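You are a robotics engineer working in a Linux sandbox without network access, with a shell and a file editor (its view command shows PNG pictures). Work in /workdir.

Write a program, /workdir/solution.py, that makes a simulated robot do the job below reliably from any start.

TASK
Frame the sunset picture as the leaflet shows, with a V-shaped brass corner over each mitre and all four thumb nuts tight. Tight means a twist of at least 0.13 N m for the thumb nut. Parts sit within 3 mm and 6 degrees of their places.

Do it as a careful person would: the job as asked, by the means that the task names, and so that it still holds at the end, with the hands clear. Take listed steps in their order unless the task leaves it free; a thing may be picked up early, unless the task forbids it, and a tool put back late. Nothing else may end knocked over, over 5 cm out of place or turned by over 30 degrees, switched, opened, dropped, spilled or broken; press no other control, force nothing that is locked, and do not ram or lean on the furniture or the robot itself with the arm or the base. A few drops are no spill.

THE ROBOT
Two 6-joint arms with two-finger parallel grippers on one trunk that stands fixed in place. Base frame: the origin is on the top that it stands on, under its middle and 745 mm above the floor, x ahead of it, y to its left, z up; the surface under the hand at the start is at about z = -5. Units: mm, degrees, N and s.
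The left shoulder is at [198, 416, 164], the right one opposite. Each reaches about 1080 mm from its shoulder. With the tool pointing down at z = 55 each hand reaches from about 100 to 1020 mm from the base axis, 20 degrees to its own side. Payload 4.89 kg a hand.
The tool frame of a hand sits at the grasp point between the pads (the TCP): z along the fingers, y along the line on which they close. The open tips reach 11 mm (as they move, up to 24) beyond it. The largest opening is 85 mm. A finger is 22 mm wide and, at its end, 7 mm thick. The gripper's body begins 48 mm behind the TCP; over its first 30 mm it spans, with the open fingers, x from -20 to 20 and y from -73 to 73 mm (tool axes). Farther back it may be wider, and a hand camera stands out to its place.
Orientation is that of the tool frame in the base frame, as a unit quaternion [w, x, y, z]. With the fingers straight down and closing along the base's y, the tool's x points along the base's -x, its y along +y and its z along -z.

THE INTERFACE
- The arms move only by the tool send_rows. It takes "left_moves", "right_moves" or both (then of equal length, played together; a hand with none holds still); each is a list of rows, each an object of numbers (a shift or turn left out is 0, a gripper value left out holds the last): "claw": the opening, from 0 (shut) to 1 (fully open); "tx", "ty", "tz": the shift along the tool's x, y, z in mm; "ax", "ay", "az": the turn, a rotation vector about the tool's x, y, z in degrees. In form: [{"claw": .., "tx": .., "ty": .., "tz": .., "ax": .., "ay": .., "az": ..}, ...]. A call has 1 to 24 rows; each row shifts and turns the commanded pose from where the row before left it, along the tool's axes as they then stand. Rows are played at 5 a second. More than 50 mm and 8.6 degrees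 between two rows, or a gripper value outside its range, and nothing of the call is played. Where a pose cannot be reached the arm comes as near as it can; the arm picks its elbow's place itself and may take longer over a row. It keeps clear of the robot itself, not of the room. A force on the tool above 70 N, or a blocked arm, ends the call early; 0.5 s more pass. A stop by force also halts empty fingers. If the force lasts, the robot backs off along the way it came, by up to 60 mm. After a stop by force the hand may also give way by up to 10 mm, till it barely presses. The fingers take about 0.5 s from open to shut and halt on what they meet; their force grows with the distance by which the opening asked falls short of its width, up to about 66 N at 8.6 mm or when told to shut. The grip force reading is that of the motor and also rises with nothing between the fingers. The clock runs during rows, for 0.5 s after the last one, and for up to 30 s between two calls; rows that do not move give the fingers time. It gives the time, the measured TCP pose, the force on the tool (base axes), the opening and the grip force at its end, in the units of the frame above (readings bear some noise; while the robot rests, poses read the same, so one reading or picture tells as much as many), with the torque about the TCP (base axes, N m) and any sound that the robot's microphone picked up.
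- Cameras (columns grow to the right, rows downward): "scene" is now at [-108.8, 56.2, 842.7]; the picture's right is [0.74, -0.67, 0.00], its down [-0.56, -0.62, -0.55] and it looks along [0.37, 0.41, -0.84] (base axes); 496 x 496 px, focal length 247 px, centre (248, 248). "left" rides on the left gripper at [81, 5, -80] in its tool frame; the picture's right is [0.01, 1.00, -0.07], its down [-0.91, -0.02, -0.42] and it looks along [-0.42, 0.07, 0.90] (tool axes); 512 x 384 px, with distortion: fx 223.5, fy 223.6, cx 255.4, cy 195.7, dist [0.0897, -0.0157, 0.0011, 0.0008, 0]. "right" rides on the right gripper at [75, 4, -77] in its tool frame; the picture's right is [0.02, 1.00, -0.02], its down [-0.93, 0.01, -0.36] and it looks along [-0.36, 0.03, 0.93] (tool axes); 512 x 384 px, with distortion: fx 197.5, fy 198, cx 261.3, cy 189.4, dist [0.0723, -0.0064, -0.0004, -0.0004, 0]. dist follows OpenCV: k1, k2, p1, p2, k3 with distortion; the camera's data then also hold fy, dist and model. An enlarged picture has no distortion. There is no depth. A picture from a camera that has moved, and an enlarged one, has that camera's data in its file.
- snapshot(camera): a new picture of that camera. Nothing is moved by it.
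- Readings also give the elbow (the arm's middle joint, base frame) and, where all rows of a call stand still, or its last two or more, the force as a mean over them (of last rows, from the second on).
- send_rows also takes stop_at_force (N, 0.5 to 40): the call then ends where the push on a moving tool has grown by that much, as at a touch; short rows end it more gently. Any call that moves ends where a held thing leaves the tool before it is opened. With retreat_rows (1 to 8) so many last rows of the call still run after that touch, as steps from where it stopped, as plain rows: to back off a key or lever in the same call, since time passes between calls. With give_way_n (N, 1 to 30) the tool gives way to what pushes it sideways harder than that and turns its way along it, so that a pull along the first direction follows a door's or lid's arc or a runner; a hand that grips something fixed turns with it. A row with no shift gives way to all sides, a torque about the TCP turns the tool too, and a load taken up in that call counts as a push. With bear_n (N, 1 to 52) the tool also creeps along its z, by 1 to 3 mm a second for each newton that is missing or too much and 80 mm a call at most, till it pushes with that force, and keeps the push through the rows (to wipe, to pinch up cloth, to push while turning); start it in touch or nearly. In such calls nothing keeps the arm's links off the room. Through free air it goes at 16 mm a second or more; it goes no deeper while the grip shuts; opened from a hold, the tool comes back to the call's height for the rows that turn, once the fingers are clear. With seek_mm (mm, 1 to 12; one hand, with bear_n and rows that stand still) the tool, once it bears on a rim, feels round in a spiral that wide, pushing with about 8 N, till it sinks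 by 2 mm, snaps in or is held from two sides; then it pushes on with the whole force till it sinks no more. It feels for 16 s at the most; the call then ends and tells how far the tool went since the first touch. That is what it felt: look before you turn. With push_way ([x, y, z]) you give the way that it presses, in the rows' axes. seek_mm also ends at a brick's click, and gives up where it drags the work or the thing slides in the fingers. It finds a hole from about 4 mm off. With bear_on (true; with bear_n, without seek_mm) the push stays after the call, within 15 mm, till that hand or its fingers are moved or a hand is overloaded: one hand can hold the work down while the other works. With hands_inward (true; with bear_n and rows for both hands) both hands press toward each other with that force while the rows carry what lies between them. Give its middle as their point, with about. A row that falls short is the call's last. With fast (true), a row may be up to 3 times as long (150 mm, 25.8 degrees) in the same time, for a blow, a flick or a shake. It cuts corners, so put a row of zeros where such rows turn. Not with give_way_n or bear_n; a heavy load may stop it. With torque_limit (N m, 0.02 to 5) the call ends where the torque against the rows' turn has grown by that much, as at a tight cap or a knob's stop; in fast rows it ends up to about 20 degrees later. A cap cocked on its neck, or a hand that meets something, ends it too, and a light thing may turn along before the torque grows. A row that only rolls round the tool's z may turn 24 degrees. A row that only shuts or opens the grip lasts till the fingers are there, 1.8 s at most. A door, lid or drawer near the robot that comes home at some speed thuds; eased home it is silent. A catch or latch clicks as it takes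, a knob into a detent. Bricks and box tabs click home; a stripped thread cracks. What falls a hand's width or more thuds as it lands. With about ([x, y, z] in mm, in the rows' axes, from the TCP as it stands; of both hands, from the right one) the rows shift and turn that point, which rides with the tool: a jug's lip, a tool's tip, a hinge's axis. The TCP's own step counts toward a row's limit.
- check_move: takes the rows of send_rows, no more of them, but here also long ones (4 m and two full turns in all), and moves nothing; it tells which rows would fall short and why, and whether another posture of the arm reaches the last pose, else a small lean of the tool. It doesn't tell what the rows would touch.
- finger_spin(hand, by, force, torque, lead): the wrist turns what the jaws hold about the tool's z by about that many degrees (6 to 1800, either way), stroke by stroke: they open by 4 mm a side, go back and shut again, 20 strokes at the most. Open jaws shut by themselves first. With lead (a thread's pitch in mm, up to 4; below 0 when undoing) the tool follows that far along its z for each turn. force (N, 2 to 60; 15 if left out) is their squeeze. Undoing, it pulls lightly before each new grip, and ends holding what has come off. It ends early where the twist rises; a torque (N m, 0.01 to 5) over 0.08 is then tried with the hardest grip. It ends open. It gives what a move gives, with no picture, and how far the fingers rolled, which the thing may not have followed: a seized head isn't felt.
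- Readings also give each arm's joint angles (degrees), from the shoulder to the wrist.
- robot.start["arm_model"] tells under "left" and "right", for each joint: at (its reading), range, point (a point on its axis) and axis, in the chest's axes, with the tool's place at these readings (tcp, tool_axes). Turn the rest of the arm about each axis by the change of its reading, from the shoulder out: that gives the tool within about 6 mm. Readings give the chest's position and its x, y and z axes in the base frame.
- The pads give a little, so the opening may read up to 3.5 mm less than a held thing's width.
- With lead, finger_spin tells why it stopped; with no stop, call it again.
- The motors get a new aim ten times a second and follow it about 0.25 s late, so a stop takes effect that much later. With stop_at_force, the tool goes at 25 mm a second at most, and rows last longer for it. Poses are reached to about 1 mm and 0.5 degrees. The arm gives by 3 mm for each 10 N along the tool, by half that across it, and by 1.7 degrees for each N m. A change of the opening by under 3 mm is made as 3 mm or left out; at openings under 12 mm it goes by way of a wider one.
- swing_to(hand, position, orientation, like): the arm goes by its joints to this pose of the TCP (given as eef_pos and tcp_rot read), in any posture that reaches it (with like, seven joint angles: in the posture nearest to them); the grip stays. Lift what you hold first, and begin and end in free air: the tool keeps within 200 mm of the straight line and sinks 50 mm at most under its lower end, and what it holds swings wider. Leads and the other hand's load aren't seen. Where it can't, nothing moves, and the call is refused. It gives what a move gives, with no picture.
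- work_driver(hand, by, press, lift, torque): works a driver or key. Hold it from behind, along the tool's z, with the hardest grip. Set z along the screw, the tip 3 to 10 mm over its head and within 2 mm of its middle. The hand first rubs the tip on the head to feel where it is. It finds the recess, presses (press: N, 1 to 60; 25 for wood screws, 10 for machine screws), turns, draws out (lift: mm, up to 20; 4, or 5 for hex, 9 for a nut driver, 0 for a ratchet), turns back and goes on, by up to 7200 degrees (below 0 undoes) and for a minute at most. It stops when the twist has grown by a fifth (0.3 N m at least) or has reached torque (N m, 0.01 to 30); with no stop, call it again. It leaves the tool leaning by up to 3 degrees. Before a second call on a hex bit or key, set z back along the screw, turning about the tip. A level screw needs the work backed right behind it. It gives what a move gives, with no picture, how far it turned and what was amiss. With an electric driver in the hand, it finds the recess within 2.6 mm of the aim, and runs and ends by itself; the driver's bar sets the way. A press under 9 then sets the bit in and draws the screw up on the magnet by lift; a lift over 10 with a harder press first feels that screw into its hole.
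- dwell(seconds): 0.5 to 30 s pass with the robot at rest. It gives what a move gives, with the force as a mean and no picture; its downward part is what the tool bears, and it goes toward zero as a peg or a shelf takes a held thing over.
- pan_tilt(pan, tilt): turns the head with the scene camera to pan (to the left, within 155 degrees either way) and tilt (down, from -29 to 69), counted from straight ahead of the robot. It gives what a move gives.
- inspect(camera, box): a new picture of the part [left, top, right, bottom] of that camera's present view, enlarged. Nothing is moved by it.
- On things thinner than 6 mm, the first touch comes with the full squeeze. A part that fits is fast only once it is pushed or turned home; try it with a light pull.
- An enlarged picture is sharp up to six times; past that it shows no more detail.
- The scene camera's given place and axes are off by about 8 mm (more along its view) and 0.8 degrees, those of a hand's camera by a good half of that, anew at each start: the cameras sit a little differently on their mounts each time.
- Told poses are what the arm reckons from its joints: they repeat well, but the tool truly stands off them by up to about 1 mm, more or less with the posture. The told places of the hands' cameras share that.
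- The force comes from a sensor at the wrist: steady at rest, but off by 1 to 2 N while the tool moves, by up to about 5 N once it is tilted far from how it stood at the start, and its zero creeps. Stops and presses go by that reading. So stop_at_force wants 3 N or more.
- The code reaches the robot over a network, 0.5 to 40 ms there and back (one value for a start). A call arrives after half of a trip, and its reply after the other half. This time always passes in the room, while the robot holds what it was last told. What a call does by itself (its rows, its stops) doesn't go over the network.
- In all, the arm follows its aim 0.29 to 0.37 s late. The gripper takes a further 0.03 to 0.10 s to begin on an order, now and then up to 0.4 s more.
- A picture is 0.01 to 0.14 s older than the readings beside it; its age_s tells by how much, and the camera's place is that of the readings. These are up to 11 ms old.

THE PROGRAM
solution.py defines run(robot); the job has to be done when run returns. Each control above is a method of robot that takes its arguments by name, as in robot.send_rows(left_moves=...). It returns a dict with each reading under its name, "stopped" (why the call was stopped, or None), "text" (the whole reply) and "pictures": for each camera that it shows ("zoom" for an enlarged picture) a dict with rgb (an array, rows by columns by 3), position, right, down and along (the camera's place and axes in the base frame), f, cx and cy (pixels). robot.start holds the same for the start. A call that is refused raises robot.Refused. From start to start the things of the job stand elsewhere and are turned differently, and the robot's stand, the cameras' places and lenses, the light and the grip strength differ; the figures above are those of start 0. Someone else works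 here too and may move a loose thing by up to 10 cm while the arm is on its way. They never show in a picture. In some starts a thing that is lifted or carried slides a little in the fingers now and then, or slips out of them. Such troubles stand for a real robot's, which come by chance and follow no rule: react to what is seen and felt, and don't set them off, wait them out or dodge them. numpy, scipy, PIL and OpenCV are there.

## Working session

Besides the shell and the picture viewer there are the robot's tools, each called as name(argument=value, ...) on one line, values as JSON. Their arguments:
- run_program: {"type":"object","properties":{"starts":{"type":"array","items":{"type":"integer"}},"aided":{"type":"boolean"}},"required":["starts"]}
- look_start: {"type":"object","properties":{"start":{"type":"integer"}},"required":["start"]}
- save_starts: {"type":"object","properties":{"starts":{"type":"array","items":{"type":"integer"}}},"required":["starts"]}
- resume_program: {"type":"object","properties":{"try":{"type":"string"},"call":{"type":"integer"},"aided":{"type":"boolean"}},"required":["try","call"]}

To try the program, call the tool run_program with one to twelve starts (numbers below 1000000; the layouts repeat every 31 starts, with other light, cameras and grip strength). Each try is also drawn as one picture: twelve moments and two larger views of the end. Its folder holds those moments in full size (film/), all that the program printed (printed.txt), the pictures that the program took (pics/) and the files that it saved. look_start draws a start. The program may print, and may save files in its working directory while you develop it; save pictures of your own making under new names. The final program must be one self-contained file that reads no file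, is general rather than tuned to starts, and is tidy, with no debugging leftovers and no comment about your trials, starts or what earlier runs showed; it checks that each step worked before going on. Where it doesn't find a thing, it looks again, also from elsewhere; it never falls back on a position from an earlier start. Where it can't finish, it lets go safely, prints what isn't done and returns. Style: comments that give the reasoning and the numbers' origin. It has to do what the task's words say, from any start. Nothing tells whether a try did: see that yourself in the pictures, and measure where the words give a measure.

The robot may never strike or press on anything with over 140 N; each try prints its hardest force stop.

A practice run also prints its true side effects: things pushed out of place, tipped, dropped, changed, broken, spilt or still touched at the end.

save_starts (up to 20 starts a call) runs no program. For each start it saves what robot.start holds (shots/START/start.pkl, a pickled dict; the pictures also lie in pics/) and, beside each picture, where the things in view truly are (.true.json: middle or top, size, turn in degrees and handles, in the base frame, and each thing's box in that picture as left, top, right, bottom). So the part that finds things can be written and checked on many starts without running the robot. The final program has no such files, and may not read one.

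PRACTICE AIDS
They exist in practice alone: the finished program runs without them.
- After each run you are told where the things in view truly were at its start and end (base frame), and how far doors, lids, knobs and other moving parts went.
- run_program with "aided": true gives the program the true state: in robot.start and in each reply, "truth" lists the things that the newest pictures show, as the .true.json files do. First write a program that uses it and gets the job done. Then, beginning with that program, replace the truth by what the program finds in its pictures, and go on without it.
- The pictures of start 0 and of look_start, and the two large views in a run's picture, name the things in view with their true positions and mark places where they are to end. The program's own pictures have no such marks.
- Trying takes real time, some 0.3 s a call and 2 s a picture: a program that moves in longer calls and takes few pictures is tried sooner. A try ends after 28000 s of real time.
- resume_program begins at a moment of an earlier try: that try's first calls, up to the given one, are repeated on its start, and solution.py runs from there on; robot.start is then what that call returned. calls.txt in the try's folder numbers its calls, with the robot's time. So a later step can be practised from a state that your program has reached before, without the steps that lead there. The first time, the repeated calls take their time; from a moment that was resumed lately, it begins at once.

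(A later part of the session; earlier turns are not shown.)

run_program(starts=[447,448,449,450,451,452,453,454,455,456])

```text
start 447: the program ran to its end; ended at 606 s after 238 calls; force stops 0; side effects: none; picture: runs/061_start447/film.png
truly, at the start (base frame, mm): frame back panel middle [292.0, 380.0, 16.0], turned -93.0 degrees; sunset picture middle [312.0, 823.0, 72.0], turned -1.0 degrees; black spacer middle [312.0, 699.0, 6.0], turned -89.0 degrees; cream window mount middle [491.0, 662.0, 5.0], turned -105.0 degrees; long frame rail middle [330.0, 191.0, 3.0], turned 2.0 degrees; short frame rail middle [32.0, 218.0, 3.0], turned 81.0 degrees; long frame rail middle [353.0, 133.0, 3.0], turned 177.0 degrees; short frame rail middle [306.0, 90.0, 3.0], turned -6.0 degrees; brass corner middle [112.0, -9.0, 7.0], turned -94.0 degrees; brass corner middle [188.0, -10.0, 7.0], turned -93.0 degrees; brass corner middle [261.0, -9.0, 7.0], turned 66.0 degrees; brass corner middle [347.0, -10.0, 7.0], turned 63.0 degrees; thumb nut middle [476.0, 495.0, -1.0], turned -54.0 degrees; thumb nut middle [423.0, 462.0, -1.0], turned 115.0 degrees; thumb nut middle [485.0, 333.0, -1.0], turned 174.0 degrees; thumb nut middle [434.0, 320.0, -1.0], turned 54.0 degrees
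truly, at the end (base frame, mm): frame back panel middle [292.0, 380.0, 16.0], turned -93.0 degrees; sunset picture middle [303.0, 727.0, 10.0], turned -6.0 degrees; black spacer middle [309.0, 704.0, 6.0], turned -87.0 degrees; cream window mount middle [490.0, 672.0, 5.0], turned -104.0 degrees; clear pane middle [312.0, 867.0, 72.0], turned -1.0 degrees; long frame rail middle [330.0, 191.0, 3.0], turned 2.0 degrees; short frame rail middle [32.0, 218.0, 3.0], turned 81.0 degrees; long frame rail middle [353.0, 133.0, 3.0], turned 177.0 degrees; short frame rail middle [306.0, 90.0, 3.0], turned -6.0 degrees; brass corner middle [112.0, -9.0, 7.0], turned -94.0 degrees; brass corner middle [188.0, -10.0, 7.0], turned -93.0 degrees; brass corner middle [261.0, -9.0, 7.0], turned 66.0 degrees; brass corner middle [347.0, -10.0, 7.0], turned 63.0 degrees; thumb nut middle [476.0, 495.0, -1.0], turned -54.0 degrees; thumb nut middle [423.0, 462.0, -1.0], turned 115.0 degrees
Done: finding the kit.
Done: measuring the right camera.
Trouble with the picture: the left arm: stopped in row 6 (left hand): the held thing left the tool; the commanded pose is now the measured one.
Trouble with the picture: the picture cannot be brought to the panel.
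Trouble with the picture: the picture cannot be brought to the panel.
Trouble with the picture: the picture cannot be brought to the panel.
Trouble with the picture: the picture cannot be brought to the panel.
Trouble with the picture: the picture cannot be brought to the panel.
Trouble with the picture: the picture cannot be brought to the panel.
Trouble with the picture: the picture cannot be brought to the panel.
Trouble with the picture: the left arm does not reach [345. 639.  73.].
Not done: the picture, finding the pane, the spacer, the window mount, the pane, a long rail, a long rail, a short rail, a short rail, bringing the studs within reach, a brass corner, a brass corner, a brass corner, a brass corner, a thumb nut, a thumb nut, a thumb nut, a thumb nut.
Done: taking the hands clear.

start 448: the program ran to its end; ended at 1356 s after 855 calls; force stops 0; side effects: none; picture: runs/061_start448/film.png
truly, at the start (base frame, mm): frame back panel middle [327.0, 63.0, 16.0], turned -91.0 degrees; sunset picture middle [283.0, 469.0, 75.0], turned 4.0 degrees; black spacer middle [312.0, 315.0, 4.0], turned -89.0 degrees; cream window mount middle [518.0, 335.0, 3.0], turned -74.0 degrees; long frame rail middle [212.0, -280.0, 2.0], turned 172.0 degrees; short frame rail middle [50.0, -198.0, 2.0], turned 99.0 degrees; long frame rail middle [402.0, -175.0, 2.0], turned -164.0 degrees; short frame rail middle [275.0, -102.0, 2.0], turned 175.0 degrees; brass corner middle [324.0, -414.0, 4.0], turned 121.0 degrees; brass corner middle [413.0, -388.0, 4.0], turned 96.0 degrees; brass corner middle [489.0, -372.0, 4.0], turned 105.0 degrees; brass corner middle [575.0, -350.0, 4.0], turned -71.0 degrees; thumb nut middle [480.0, 15.0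, -2.0], turned 59.0 degrees; thumb nut middle [471.0, 135.0, -2.0], turned -23.0 degrees; thumb nut middle [467.0, -83.0, -2.0], turned -70.0 degrees; framing leaflet middle [623.0, 7.0, 116.0], turned -86.0 degrees
truly, at the end (base frame, mm): frame back panel middle [327.0, 62.0, 16.0], turned -91.0 degrees; sunset picture middle [327.0, 62.0, 6.0], turned 88.0 degrees; cream window mount middle [327.0, 62.0, 15.0], turned -91.0 degrees; clear pane middle [327.0, 63.0, 18.0], turned -91.0 degrees; long frame rail middle [412.0, 61.0, 16.0], turned 89.0 degrees; short frame rail middle [329.0, 174.0, 16.0], turned 179.0 degrees; long frame rail middle [241.0, 64.0, 16.0], turned -91.0 degrees; short frame rail middle [324.0, -49.0, 16.0], turned -2.0 degrees; brass corner middle [262.0, -26.0, 30.0], turned -1.0 degrees; brass corner middle [393.0, 150.0, 30.0], turned 179.0 degrees; brass corner middle [265.0, 154.0, 30.0], turned -91.0 degrees; brass corner middle [389.0, -29.0, 30.0], turned 89.0 degrees; thumb nut middle [243.0, -44.0, 39.0], turned -134.0 degrees; thumb nut middle [247.0, 172.0, 39.0], turned -165.0 degrees; thumb nut middle [411.0, 169.0, 39.0], turned 134.0 degrees; thumb nut middle [406.0, -48.0, 39.0], turned 13.0 degrees
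truly, parts that move: light switch rocker turns from -7 (shut) to 7 (open) degrees: 7 at the start, 7 to 7 on the way, 7 at the end; door lever turns from 0 (shut) to 40 (open) degrees: -0 at the start, -0 to -0 on the way, -0 at the end
Done: finding the kit.
Done: measuring the right camera.
Done: the picture.
Done: finding the pane.
Done: the spacer.
Done: the window mount.
Done: the pane.
Done: a long rail.
Done: a long rail.
Done: a short rail.
Done: a short rail.
Done: bringing the studs within reach.
Done: a brass corner.
Done: a brass corner.
Done: a brass corner.
Done: a brass corner.
Done: a thumb nut.
Done: a thumb nut.
Done: a thumb nut.
Done: a thumb nut.
Done: taking the hands clear.

start 449: the program ran to its end; ended at 1583 s after 997 calls; force stops 0; side effects: none; picture: runs/061_start449/film.png
truly, at the start (base frame, mm): frame back panel middle [317.0, 143.0, 13.0], turned -10.0 degrees; black spacer middle [282.0, 388.0, 2.0], turned -96.0 degrees; cream window mount middle [460.0, 370.0, 3.0], turned -102.0 degrees; long frame rail middle [553.0, -280.0, 0.0], turned 7.0 degrees; short frame rail middle [225.0, -162.0, 0.0], turned -4.0 degrees; long frame rail middle [330.0, -205.0, 0.0], turned -171.0 degrees; short frame rail middle [202.0, -6.0, 0.0], turned 6.0 degrees; brass corner middle [282.0, -330.0, 3.0], turned -96.0 degrees; brass corner middle [364.0, -345.0, 3.0], turned -118.0 degrees; brass corner middle [451.0, -358.0, 3.0], turned -93.0 degrees; brass corner middle [533.0, -363.0, 3.0], turned 108.0 degrees; thumb nut middle [474.0, 25.0, -4.0], turned -13.0 degrees; thumb nut middle [386.0, -55.0, -4.0], turned -34.0 degrees; thumb nut middle [486.0, -10.0, -4.0], turned 125.0 degrees; framing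 leaflet middle [650.0, -11.0, 115.0], turned -96.0 degrees; light switch rocker middle [781.0, 322.0, 443.0], turned to 7.0 degrees (shut -7.0, open 7.0)
truly, at the end (base frame, mm): frame back panel middle [317.0, 145.0, 13.0], turned -10.0 degrees; sunset picture middle [318.0, 145.0, 4.0], turned 170.0 degrees; cream window mount middle [317.0, 145.0, 12.0], turned -10.0 degrees; clear pane middle [317.0, 145.0, 14.0], turned -10.0 degrees; long frame rail middle [304.0, 70.0, 13.0], turned -10.0 degrees; short frame rail middle [415.0, 128.0, 13.0], turned 80.0 degrees; long frame rail middle [331.0, 220.0, 13.0], turned 170.0 degrees; short frame rail middle [219.0, 162.0, 13.0], turned -100.0 degrees; brass corner middle [385.0, 75.0, 25.0], turned 80.0 degrees; brass corner middle [249.0, 215.0, 25.0], turned -100.0 degrees; brass corner middle [229.0, 103.0, 25.0], turned -10.0 degrees; brass corner middle [406.0, 187.0, 25.0], turned 169.0 degrees; thumb nut middle [399.0, 56.0, 33.0], turned 119.0 degrees; thumb nut middle [235.0, 234.0, 33.0], turned -58.0 degrees; thumb nut middle [209.0, 90.0, 33.0], turned 145.0 degrees; thumb nut middle [425.0, 200.0, 33.0], turned -67.0 degrees
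truly, parts that move: light switch rocker turns from -7 (shut) to 7 (open) degrees: 7 at the start, 7 to 7 on the way, 7 at the end; door lever turns from 0 (shut) to 40 (open) degrees: -0 at the start, -0 to -0 on the way, -0 at the end
Done: finding the kit.
Done: measuring the right camera.
Done: the picture.
Done: finding the pane.
Done: the spacer.
Done: the window mount.
Done: the pane.
Trouble with a long rail: the left arm finds no clear way to [326.  99.  93.].
Trouble with a long rail: the left arm finds no clear way to [326. 100.  92.].
Trouble letting go: the left arm: stopped in row 13 (left hand): the held thing left the tool; the commanded pose is now the measured one.
Done: a long rail.
Done: a long rail.
Done: a short rail.
Done: a short rail.
Done: bringing the studs within reach.
Done: a brass corner.
Trouble with a brass corner: the right arm: stopped in row 9 (right hand): the held thing left the tool; the commanded pose is now the measured one.
Done: a brass corner.
Trouble with a brass corner: the right arm: stopped in row 7 (right hand): the held thing left the tool; the commanded pose is now the measured one.
Done: a brass corner.
Done: a brass corner.
Done: a thumb nut.
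Done: a thumb nut.
Done: a thumb nut.
Done: a thumb nut.
Done: taking the hands clear.

start 450: the program ran to its end; ended at 2073 s after 1231 calls; force stops 0; side effects: none; picture: runs/061_start450/film.png
truly, at the start (base frame, mm): frame back panel middle [355.0, 6.0, 21.0], turned -92.0 degrees; sunset picture middle [382.0, 426.0, 75.0], turned -6.0 degrees; black spacer middle [421.0, 250.0, 12.0], turned -88.0 degrees; cream window mount middle [583.0, 288.0, 11.0], turned -87.0 degrees; long frame rail middle [330.0, -149.0, 9.0], turned 4.0 degrees; short frame rail middle [356.0, -304.0, 9.0], turned -7.0 degrees; long frame rail middle [201.0, -214.0, 9.0], turned -13.0 degrees; short frame rail middle [227.0, -357.0, 9.0], turned -13.0 degrees; brass corner middle [301.0, -438.0, 12.0], turned 80.0 degrees; brass corner middle [370.0, -436.0, 12.0], turned -85.0 degrees; brass corner middle [449.0, -436.0, 12.0], turned -71.0 degrees; thumb nut middle [487.0, -29.0, 5.0], turned -138.0 degrees; framing leaflet middle [634.0, -112.0, 135.0], turned -97.0 degrees; corner rest middle [339.0, -439.0, 4.0], turned -87.0 degrees; light switch rocker middle [770.0, 242.0, 451.0], turned to 7.0 degrees (shut -7.0, open 7.0); mount rest middle [494.0, 296.0, 4.0], turned -70.0 degrees
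truly, at the end (base frame, mm): frame back panel middle [359.0, 5.0, 21.0], turned -95.0 degrees; sunset picture middle [359.0, 5.0, 13.0], turned 85.0 degrees; cream window mount middle [358.0, 5.0, 20.0], turned -95.0 degrees; clear pane middle [358.0, 5.0, 23.0], turned 85.0 degrees; long frame rail middle [282.0, 12.0, 21.0], turned -95.0 degrees; short frame rail middle [349.0, -94.0, 21.0], turned -5.0 degrees; long frame rail middle [435.0, -2.0, 21.0], turned 85.0 degrees; short frame rail middle [367.0, 104.0, 21.0], turned 175.0 degrees; brass corner middle [309.0, 90.0, 34.0], turned -95.0 degrees; brass corner middle [409.0, -80.0, 34.0], turned 85.0 degrees; brass corner middle [423.0, 80.0, 34.0], turned 175.0 degrees; brass corner middle [295.0, -70.0, 34.0], turned -5.0 degrees
truly, parts that move: light switch rocker turns from -7 (shut) to 7 (open) degrees: 7 at the start, 7 to 7 on the way, 7 at the end
Done: finding the kit.
Done: measuring the right camera.
Done: the picture.
Done: finding the pane.
Done: the spacer.
Done: the window mount.
Done: the pane.
Done: a long rail.
Trouble with a long rail: the long rail has moved.
Done: a long rail.
Done: a short rail.
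Done: a short rail.
Done: bringing the studs within reach.
Done: a brass corner.
Done: a brass corner.
Done: a brass corner.
Done: a brass corner.
Done: a thumb nut.
Done: a thumb nut.
Trouble with a thumb nut: the right arm: stopped in row 8 (right hand): the held thing left the tool; the commanded pose is now the measured one.
Trouble with a thumb nut: the nut is not where it seemed to be.
Done: a thumb nut.
Trouble with a thumb nut: the nut is not where it seemed to be.
Trouble with a thumb nut: the nut is not where it seemed to be.
Trouble with a thumb nut: the nut is not where it seemed to be.
Trouble with a thumb nut: the nut is not where it seemed to be.
Trouble with a thumb nut: the nut is not where it seemed to be.
Trouble with a thumb nut: the nut is not where it seemed to be.
Trouble with a thumb nut: the nut is not where it seemed to be.
Trouble with a thumb nut: the nut is not where it seemed to be.
Trouble with a thumb nut: the nut is not where it seemed to be.
Not done: a thumb nut.
Done: taking the hands clear.

start 451: the program ran to its end; ended at 1521 s after 918 calls; force stops 0; side effects: none; picture: runs/061_start451/film.png
truly, at the start (base frame, mm): frame back panel middle [313.0, 172.0, 16.0], turned 177.0 degrees; sunset picture middle [291.0, 562.0, 70.0], turned -180.0 degrees; black spacer middle [225.0, 409.0, 5.0], turned -82.0 degrees; cream window mount middle [403.0, 405.0, 7.0], turned -88.0 degrees; clear pane middle [291.0, 605.0, 70.0], turned -180.0 degrees; long frame rail middle [237.0, -35.0, 4.0], turned 7.0 degrees; short frame rail middle [174.0, -164.0, 4.0], turned 13.0 degrees; long frame rail middle [310.0, -91.0, 4.0], turned 11.0 degrees; short frame rail middle [289.0, -202.0, 4.0], turned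 5.0 degrees; brass corner middle [126.0, -273.0, 7.0], turned -76.0 degrees; brass corner middle [204.0, -270.0, 7.0], turned -90.0 degrees; brass corner middle [286.0, -267.0, 7.0], turned -81.0 degrees; brass corner middle [362.0, -267.0, 7.0], turned -81.0 degrees; thumb nut middle [370.0, -15.0, 0.0], turned 164.0 degrees; thumb nut middle [448.0, 51.0, 0.0], turned 3.0 degrees; thumb nut middle [431.0, 12.0, 0.0], turned 79.0 degrees
truly, at the end (base frame, mm): frame back panel middle [310.0, 174.0, 16.0], turned 176.0 degrees; sunset picture middle [311.0, 174.0, 8.0], turned 175.0 degrees; cream window mount middle [310.0, 174.0, 15.0], turned -4.0 degrees; clear pane middle [310.0, 173.0, 18.0], turned -4.0 degrees; long frame rail middle [304.0, 98.0, 17.0], turned -5.0 degrees; short frame rail middle [210.0, 182.0, 17.0], turned -95.0 degrees; long frame rail middle [316.0, 250.0, 17.0], turned 176.0 degrees; short frame rail middle [410.0, 166.0, 17.0], turned 86.0 degrees; brass corner middle [234.0, 237.0, 29.0], turned -95.0 degrees; brass corner middle [386.0, 110.0, 29.0], turned 85.0 degrees; brass corner middle [225.0, 123.0, 29.0], turned -5.0 degrees; brass corner middle [395.0, 225.0, 29.0], turned 175.0 degrees; thumb nut middle [219.0, 255.0, 37.0], turned -78.0 degrees; thumb nut middle [401.0, 93.0, 37.0], turned -140.0 degrees; thumb nut middle [208.0, 108.0, 37.0], turned -58.0 degrees; thumb nut middle [413.0, 240.0, 37.0], turned -142.0 degrees
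Done: finding the kit.
Done: measuring the right camera.
Done: the picture.
Done: finding the pane.
Done: the spacer.
Done: the window mount.
Done: the pane.
Done: a long rail.
Done: a long rail.
Done: a short rail.
Trouble with a short rail: the short rail has moved.
Done: a short rail.
Done: bringing the studs within reach.
Done: a brass corner.
Trouble with a brass corner: the corner is not where it seemed to be.
Done: a brass corner.
Done: a brass corner.
Trouble with a brass corner: the corner is not where it seemed to be.
Done: a brass corner.
Done: a thumb nut.
Done: a thumb nut.
Done: a thumb nut.
Done: a thumb nut.
Done: taking the hands clear.

start 452: the simulator could not run this start; take another

start 453: the program ran to its end; ended at 1505 s after 915 calls; force stops 0; side effects: none; picture: runs/061_start453/film.png
truly, at the start (base frame, mm): frame back panel middle [300.0, 128.0, 19.0], turned -75.0 degrees; sunset picture middle [262.0, 581.0, 78.0], turned 7.0 degrees; black spacer middle [240.0, 402.0, 3.0], turned -83.0 degrees; cream window mount middle [410.0, 401.0, 7.0], turned -82.0 degrees; long frame rail middle [347.0, -43.0, 6.0], turned 19.0 degrees; short frame rail middle [328.0, -118.0, 6.0], turned -161.0 degrees; long frame rail middle [347.0, -174.0, 6.0], turned -169.0 degrees; short frame rail middle [119.0, -8.0, 6.0], turned 94.0 degrees; brass corner middle [247.0, -317.0, 8.0], turned -82.0 degrees; brass corner middle [333.0, -303.0, 8.0], turned 111.0 degrees; brass corner middle [417.0, -285.0, 8.0], turned 134.0 degrees; brass corner middle [494.0, -277.0, 8.0], turned 118.0 degrees; thumb nut middle [437.0, 107.0, 1.0], turned 44.0 degrees; thumb nut middle [557.0, -230.0, 1.0], turned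 -61.0 degrees; thumb nut middle [480.0, 96.0, 1.0], turned 76.0 degrees; framing leaflet middle [633.0, 84.0, 126.0], turned -85.0 degrees
truly, at the end (base frame, mm): frame back panel middle [299.0, 127.0, 19.0], turned -76.0 degrees; sunset picture middle [298.0, 127.0, 10.0], turned -76.0 degrees; cream window mount middle [299.0, 127.0, 18.0], turned -76.0 degrees; clear pane middle [299.0, 127.0, 21.0], turned 104.0 degrees; long frame rail middle [380.0, 147.0, 20.0], turned 104.0 degrees; short frame rail middle [325.0, 21.0, 20.0], turned 14.0 degrees; long frame rail middle [217.0, 106.0, 20.0], turned -76.0 degrees; short frame rail middle [272.0, 233.0, 20.0], turned -166.0 degrees; brass corner middle [338.0, 228.0, 33.0], turned -166.0 degrees; brass corner middle [217.0, 197.0, 33.0], turned -76.0 degrees; brass corner middle [260.0, 26.0, 33.0], turned 13.0 degrees; brass corner middle [381.0, 57.0, 33.0], turned 104.0 degrees; thumb nut middle [403.0, 44.0, 42.0], turned -18.0 degrees; thumb nut middle [195.0, 210.0, 42.0], turned 97.0 degrees; thumb nut middle [351.0, 249.0, 42.0], turned 105.0 degrees; thumb nut middle [247.0, 4.0, 42.0], turned -72.0 degrees
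truly, parts that move: light switch rocker turns from -7 (shut) to 7 (open) degrees: 7 at the start, 7 to 7 on the way, 7 at the end
Done: finding the kit.
Done: measuring the right camera.
Done: the picture.
Done: finding the pane.
Done: the spacer.
Trouble with the window mount: the left arm: stopped in row 5 (left hand): the held thing left the tool; the commanded pose is now the measured one.
Done: the window mount.
Done: the pane.
Done: a long rail.
Trouble with a long rail: the long rail has moved.
Trouble with a long rail: the long rail is not where it seemed to be.
Done: a long rail.
Done: a short rail.
Done: a short rail.
Done: bringing the studs within reach.
Done: a brass corner.
Done: a brass corner.
Done: a brass corner.
Done: a brass corner.
Done: a thumb nut.
Done: a thumb nut.
Done: a thumb nut.
Done: a thumb nut.
Done: taking the hands clear.

start 454: the program ran to its end; ended at 1264 s after 820 calls; force stops 0; side effects: none; picture: runs/061_start454/film.png
truly, at the start (base frame, mm): frame back panel middle [332.0, 183.0, 19.0], turned 168.0 degrees; sunset picture middle [385.0, 623.0, 75.0], turned -4.0 degrees; black spacer middle [257.0, 471.0, 9.0], turned -101.0 degrees; cream window mount middle [416.0, 440.0, 8.0], turned -101.0 degrees; clear pane middle [382.0, 579.0, 75.0], turned -4.0 degrees; long frame rail middle [228.0, 33.0, 6.0], turned -30.0 degrees; short frame rail middle [309.0, -68.0, 6.0], turned -9.0 degrees; long frame rail middle [298.0, -172.0, 6.0], turned -4.0 degrees; short frame rail middle [265.0, -119.0, 6.0], turned 3.0 degrees; brass corner middle [131.0, -216.0, 9.0], turned 81.0 degrees; brass corner middle [213.0, -217.0, 9.0], turned 72.0 degrees; brass corner middle [292.0, -229.0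, 9.0], turned 88.0 degrees; brass corner middle [378.0, -235.0, 9.0], turned 102.0 degrees; thumb nut middle [498.0, 246.0, 1.0], turned -34.0 degrees; thumb nut middle [427.0, 14.0, 1.0], turned 91.0 degrees; thumb nut middle [515.0, 107.0, 1.0], turned 96.0 degrees
truly, at the end (base frame, mm): frame back panel middle [334.0, 188.0, 19.0], turned 167.0 degrees; sunset picture middle [333.0, 189.0, 10.0], turned 167.0 degrees; cream window mount middle [334.0, 188.0, 18.0], turned 167.0 degrees; clear pane middle [334.0, 189.0, 20.0], turned -13.0 degrees; long frame rail middle [316.0, 110.0, 19.0], turned -13.0 degrees; short frame rail middle [437.0, 165.0, 19.0], turned 77.0 degrees; long frame rail middle [352.0, 267.0, 19.0], turned 167.0 degrees; short frame rail middle [231.0, 212.0, 19.0], turned -103.0 degrees; brass corner middle [238.0, 149.0, 32.0], turned -13.0 degrees; brass corner middle [265.0, 266.0, 32.0], turned -102.0 degrees; brass corner middle [403.0, 111.0, 32.0], turned 77.0 degrees; brass corner middle [430.0, 228.0, 32.0], turned 167.0 degrees; thumb nut middle [251.0, 287.0, 40.0], turned 153.0 degrees; thumb nut middle [451.0, 241.0, 40.0], turned -11.0 degrees; thumb nut middle [217.0, 136.0, 40.0], turned -63.0 degrees; thumb nut middle [417.0, 90.0, 40.0], turned 135.0 degrees
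Done: finding the kit.
Done: measuring the right camera.
Done: the picture.
Done: finding the pane.
Done: the spacer.
Done: the window mount.
Done: the pane.
Done: a long rail.
Done: a long rail.
Done: a short rail.
Done: a short rail.
Done: bringing the studs within reach.
Done: a brass corner.
Done: a brass corner.
Done: a brass corner.
Done: a brass corner.
Done: a thumb nut.
Done: a thumb nut.
Done: a thumb nut.
Done: a thumb nut.
Done: taking the hands clear.

start 455: the program ran to its end; ended at 1447 s after 877 calls; force stops 0; side effects: none; picture: runs/061_start455/film.png
truly, at the start (base frame, mm): frame back panel middle [347.0, 299.0, 22.0], turned -86.0 degrees; sunset picture middle [326.0, 764.0, 80.0], turned 1.0 degrees; black spacer middle [307.0, 554.0, 10.0], turned -87.0 degrees; cream window mount middle [489.0, 581.0, 9.0], turned -82.0 degrees; clear pane middle [327.0, 719.0, 80.0], turned 1.0 degrees; long frame rail middle [249.0, 1.0, 9.0], turned 8.0 degrees; short frame rail middle [341.0, 127.0, 9.0], turned -174.0 degrees; long frame rail middle [157.0, -168.0, 9.0], turned 67.0 degrees; short frame rail middle [353.0, 67.0, 9.0], turned -6.0 degrees; brass corner middle [346.0, -88.0, 11.0], turned 78.0 degrees; brass corner middle [438.0, -89.0, 11.0], turned -89.0 degrees; brass corner middle [515.0, -87.0, 11.0], turned -108.0 degrees; brass corner middle [603.0, -79.0, 11.0], turned -81.0 degrees; thumb nut middle [484.0, 261.0, 4.0], turned -168.0 degrees; thumb nut middle [497.0, 371.0, 4.0], turned -100.0 degrees; framing leaflet middle [648.0, 223.0, 130.0], turned -88.0 degrees
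truly, at the end (base frame, mm): frame back panel middle [359.0, 316.0, 22.0], turned -101.0 degrees; sunset picture middle [359.0, 317.0, 13.0], turned -101.0 degrees; cream window mount middle [360.0, 316.0, 21.0], turned 79.0 degrees; clear pane middle [359.0, 317.0, 24.0], turned -101.0 degrees; long frame rail middle [278.0, 331.0, 22.0], turned -101.0 degrees; short frame rail middle [379.0, 422.0, 22.0], turned 170.0 degrees; long frame rail middle [441.0, 301.0, 22.0], turned 79.0 degrees; short frame rail middle [340.0, 209.0, 22.0], turned -11.0 degrees; brass corner middle [404.0, 219.0, 35.0], turned 79.0 degrees; brass corner middle [315.0, 413.0, 35.0], turned -100.0 degrees; brass corner middle [282.0, 242.0, 35.0], turned -10.0 degrees; brass corner middle [436.0, 391.0, 35.0], turned 170.0 degrees; thumb nut middle [457.0, 405.0, 44.0], turned 85.0 degrees; thumb nut middle [301.0, 434.0, 44.0], turned 132.0 degrees; thumb nut middle [418.0, 198.0, 44.0], turned 143.0 degrees; thumb nut middle [262.0, 228.0, 44.0], turned -180.0 degrees
truly, parts that move: light switch rocker turns from -7 (shut) to 7 (open) degrees: 7 at the start, 7 to 7 on the way, 7 at the end
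Done: finding the kit.
Done: measuring the right camera.
Done: the picture.
Done: finding the pane.
Done: the spacer.
Done: the window mount.
Done: the pane.
Done: a long rail.
Trouble with a long rail: the long rail has moved.
Done: a long rail.
Done: a short rail.
Done: a short rail.
Done: bringing the studs within reach.
Done: a brass corner.
Done: a brass corner.
Done: a brass corner.
Done: a brass corner.
Done: a thumb nut.
Done: a thumb nut.
Done: a thumb nut.
Done: a thumb nut.
Done: taking the hands clear.

start 456: the program ran to its end; ended at 1865 s after 1133 calls; force stops 1, the hardest at 70 N; side effects: none; picture: runs/061_start456/film.png
truly, at the start (base frame, mm): frame back panel middle [280.0, 15.0, 16.0], turned -179.0 degrees; sunset picture middle [257.0, 512.0, 75.0], turned 6.0 degrees; black spacer middle [422.0, 334.0, 0.0], turned -89.0 degrees; cream window mount middle [222.0, 320.0, 5.0], turned -86.0 degrees; long frame rail middle [327.0, -125.0, 2.0], turned 4.0 degrees; short frame rail middle [46.0, -231.0, 2.0], turned 112.0 degrees; long frame rail middle [350.0, -180.0, 2.0], turned -1.0 degrees; short frame rail middle [338.0, -293.0, 2.0], turned 3.0 degrees; brass corner middle [370.0, -393.0, 5.0], turned 106.0 degrees; brass corner middle [451.0, -370.0, 5.0], turned 110.0 degrees; brass corner middle [531.0, -339.0, 5.0], turned 95.0 degrees; brass corner middle [606.0, -320.0, 5.0], turned -70.0 degrees; thumb nut middle [387.0, 199.0, -2.0], turned -132.0 degrees; thumb nut middle [431.0, -55.0, -2.0], turned 30.0 degrees; thumb nut middle [480.0, -136.0, -2.0], turned -96.0 degrees; thumb nut middle [468.0, -306.0, -2.0], turned 7.0 degrees
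truly, at the end (base frame, mm): frame back panel middle [276.0, 28.0, 16.0], turned 174.0 degrees; sunset picture middle [276.0, 28.0, 7.0], turned 173.0 degrees; cream window mount middle [276.0, 28.0, 15.0], turned -7.0 degrees; clear pane middle [276.0, 28.0, 18.0], turned 174.0 degrees; long frame rail middle [266.0, -56.0, 16.0], turned -6.0 degrees; short frame rail middle [166.0, 40.0, 16.0], turned -96.0 degrees; long frame rail middle [286.0, 111.0, 16.0], turned 174.0 degrees; short frame rail middle [386.0, 16.0, 16.0], turned 83.0 degrees; brass corner middle [371.0, 81.0, 30.0], turned 173.0 degrees; brass corner middle [194.0, 100.0, 30.0], turned -96.0 degrees; brass corner middle [180.0, -25.0, 30.0], turned -6.0 degrees; brass corner middle [357.0, -44.0, 30.0], turned 84.0 degrees; thumb nut middle [374.0, -65.0, 39.0], turned 86.0 degrees; thumb nut middle [161.0, -41.0, 39.0], turned -173.0 degrees; thumb nut middle [179.0, 120.0, 39.0], turned 79.0 degrees; thumb nut middle [391.0, 97.0, 39.0], turned -169.0 degrees
Done: finding the kit.
Done: measuring the right camera.
Trouble with the picture: the picture does not lie flat on the panel.
Done: the picture.
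Done: finding the pane.
Done: the spacer.
Done: the window mount.
Done: the pane.
Done: a long rail.
Done: a long rail.
Trouble with a short rail: the left arm: stopped in row 6 (left hand): the force on the tool passed its limit at 70 N (the readings are from after the stop); the commanded pose is now the measured one.
Done: a short rail.
Trouble with a short rail: the short rail has moved.
Done: a short rail.
Done: bringing the studs within reach.
Done: a brass corner.
Done: a brass corner.
Done: a brass corner.
Done: a brass corner.
Done: a thumb nut.
Done: a thumb nut.
Done: a thumb nut.
Trouble with a thumb nut: the right arm: stopped in row 5 (right hand): the held thing left the tool; the commanded pose is now the measured one.
Done: a thumb nut.
Done: taking the hands clear.
```

```bash
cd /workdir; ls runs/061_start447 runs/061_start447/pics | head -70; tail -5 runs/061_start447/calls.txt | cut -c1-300
```

```text
runs/061_start447:
calls.txt
film
film.png
pics
printed.txt
solution.py

runs/061_start447/pics:
000_left.json
000_left.png
000_right.json
000_right.png
000_scene.json
000_scene.png
003_scene.json
003_scene.png
006_left.json
006_left.png
010_left.json
010_left.png
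018_left.json
018_left.png
021_left.json
021_left.png
025_left.json
025_left.png
029_left.json
029_left.png
032_left.json
032_left.png
036_scene.json
036_scene.png
040_left.json
040_left.png
043_left.json
043_left.png
047_left.json
047_left.png
051_left.json
051_left.png
055_left.json
055_left.png
058_left.json
058_left.png
062_left.json
062_left.png
065_left.json
065_left.png
069_left.json
069_left.png
081_right.json
081_right.png
085_right.json
085_right.png
090_right.json
090_right.png
094_right.json
094_right.png
098_right.json
098_right.png
101_right.json
101_right.png
105_right.json
105_right.png
108_right.json
108_right.png
115_left.json
115_left.png
119_left.json
234 584.4 s send_rows
235 585.2 s send_rows
236 585.2 s snapshot
237 602.8 s send_rows
238 605.9 s send_rows
```

View /workdir/runs/061_start447/film.png

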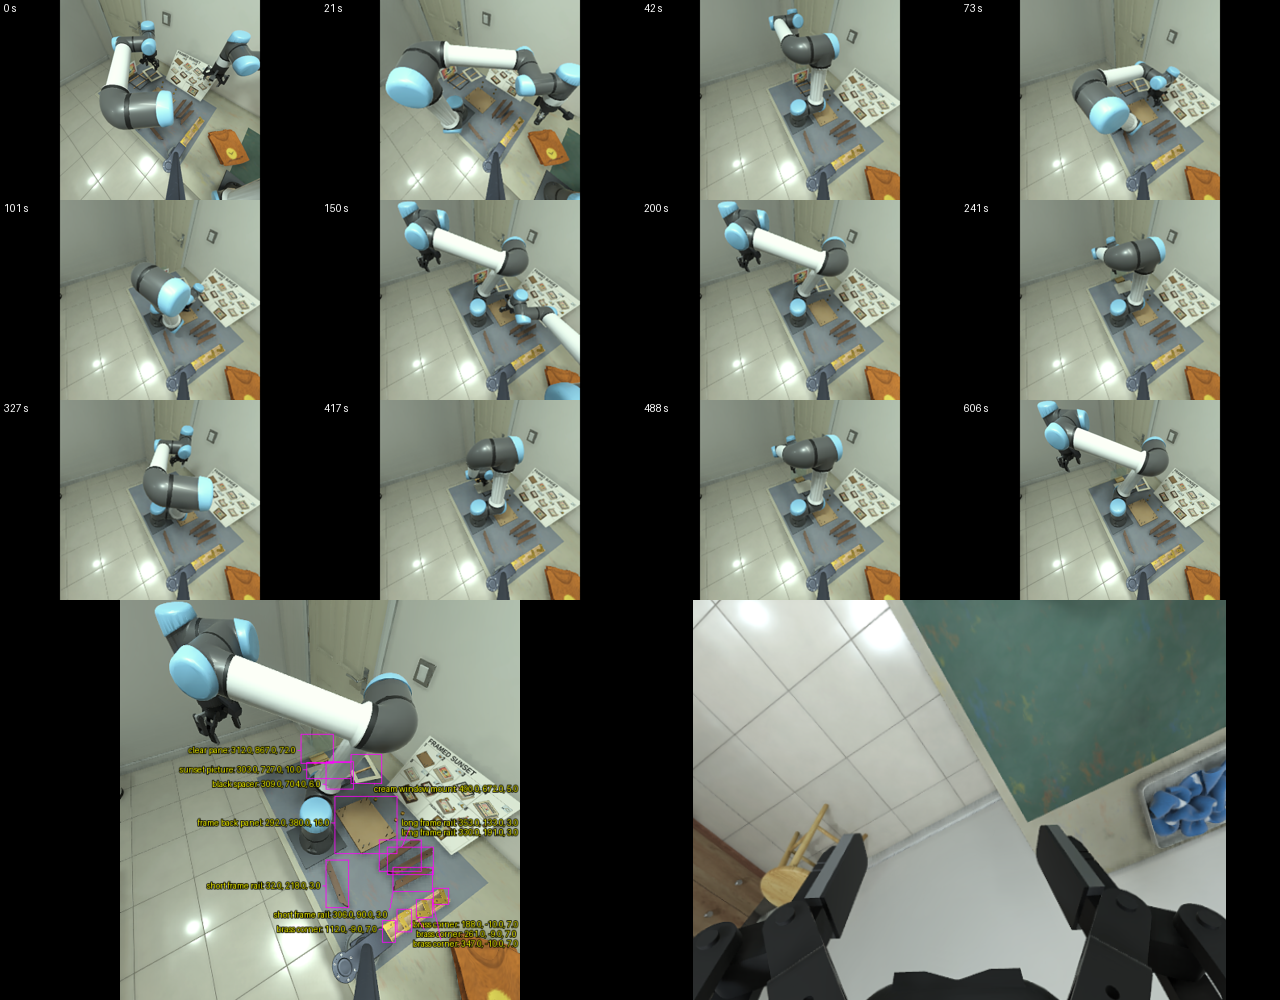

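View /workdir/runs/061_start450/film.png

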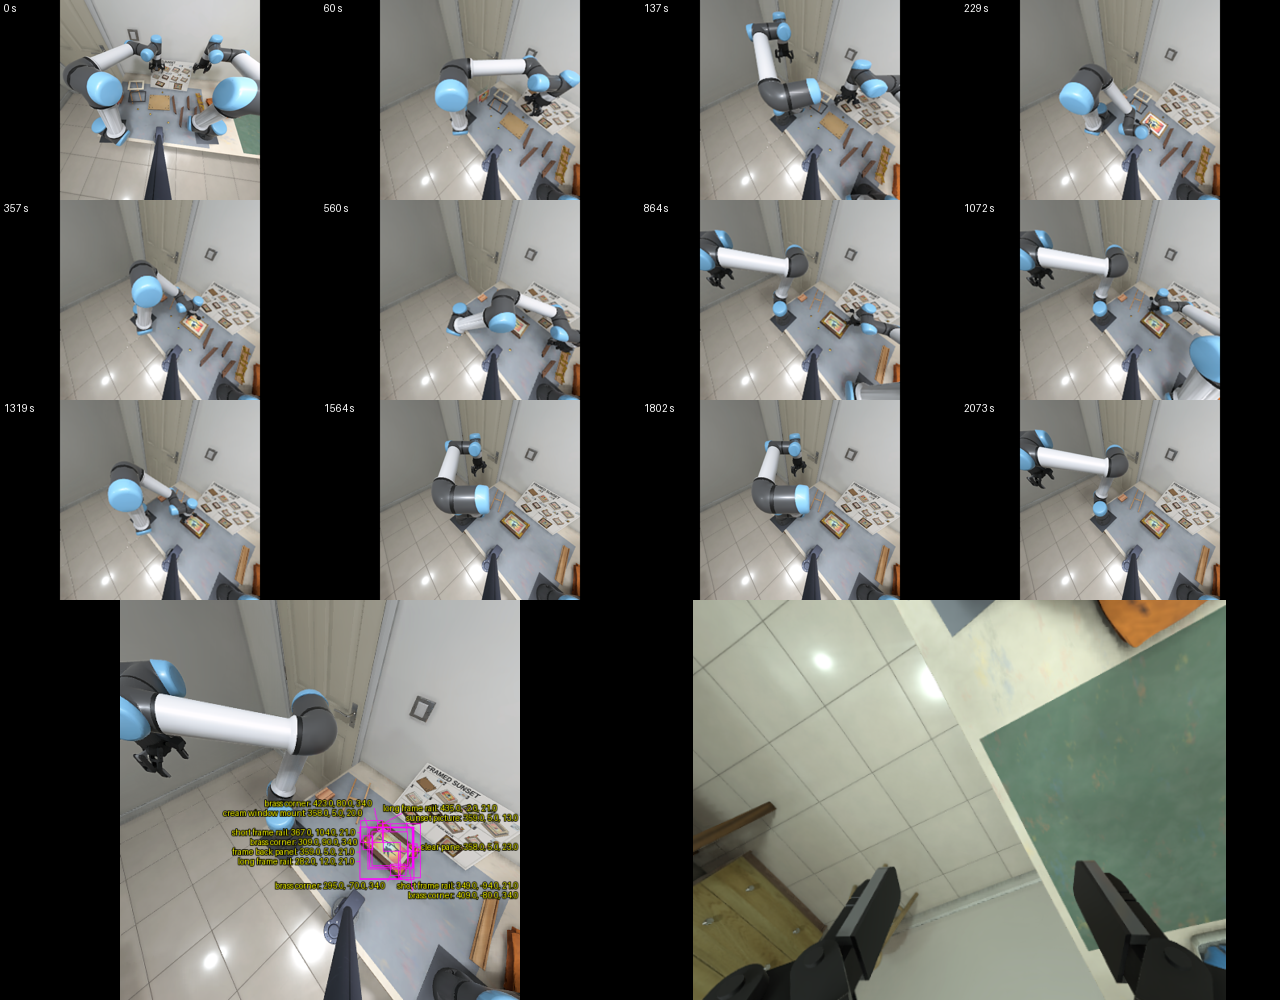

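```bash
cd /workdir && ls runs/061_start450/pics/*.png | wc -l; ls runs/061_start450/pics/*.png | sort -V | tail -60 | xargs -n1 basename | tr '\n' ' '; echo; ls runs/061_start447/pics/*.png | sort -V | tail -40 | xargs -n1 basename | tr '\n' ' '; cat dev/mont.py | head -30
```

```text
301
1089_right.png 1092_right.png 1097_left.png 1100_left.png 1103_scene.png 1107_right.png 1110_right.png 1113_right.png 1116_right.png 1117_zoom.png 1121_right.png 1124_right.png 1127_right.png 1130_right.png 1136_left.png 1139_left.png 1142_left.png 1145_scene.png 1149_right.png 1152_right.png 1155_right.png 1158_right.png 1159_zoom.png 1163_right.png 1166_right.png 1170_right.png 1173_right.png 1179_left.png 1182_left.png 1185_left.png 1188_scene.png 1191_left.png 1195_left.png 1196_zoom.png 1201_left.png 1204_left.png 1209_right.png 1212_right.png 1215_right.png 1220_left.png 1223_left.png 1226_scene.png 1231_right.png 1234_right.png 1237_right.png 1240_right.png 1241_zoom.png 1246_right.png 1249_right.png 1252_right.png 1255_right.png 1261_left.png 1264_left.png 1267_left.png 1270_scene.png 1274_right.png 1277_right.png 1281_right.png 1284_right.png 1285_zoom.png 
090_right.png 094_right.png 098_right.png 101_right.png 105_right.png 108_right.png 115_left.png 119_left.png 129_left.png 132_left.png 136_left.png 139_left.png 148_left.png 152_left.png 155_left.png 158_left.png 169_left.png 172_left.png 175_left.png 179_left.png 188_left.png 191_left.png 195_left.png 198_left.png 207_left.png 210_left.png 214_left.png 217_left.png 226_left.png 229_left.png 233_left.png 236_left.png 245_left.png 248_left.png 251_left.png 254_left.png 263_left.png 266_left.png 269_left.png 273_left.png import sys
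from PIL import Image, ImageDraw
import argparse
ap=argparse.ArgumentParser(); ap.add_argument('out'); ap.add_argument('files',nargs='+'); ap.add_argument('-c',type=int,default=3); ap.add_argument('-r',action='store_true'); ap.add_argument('-s',type=float,default=1)
a=ap.parse_args()
ims=[Image.open(f).convert('RGB') for f in a.files]
if a.r: ims=[i.rotate(180) for i in ims]
if a.s!=1: ims=[i.resize((int(i.width*a.s),int(i.height*a.s)),Image.LANCZOS) for i in ims]
w=max(i.width for i in ims);h=max(i.height for i in ims)
n=len(ims);c=min(a.c,n);r=(n+c-1)//c
M=Image.new('RGB',(w*c,h*r))
for k,(i,f) in enumerate(zip(ims,a.files)):
    M.paste(i,((k%c)*w,(k//c)*h)); ImageDraw.Draw(M).text(((k%c)*w+3,(k//c)*h+3),f.split('/')[-1],fill=(255,0,255))
M.save(a.out)
```

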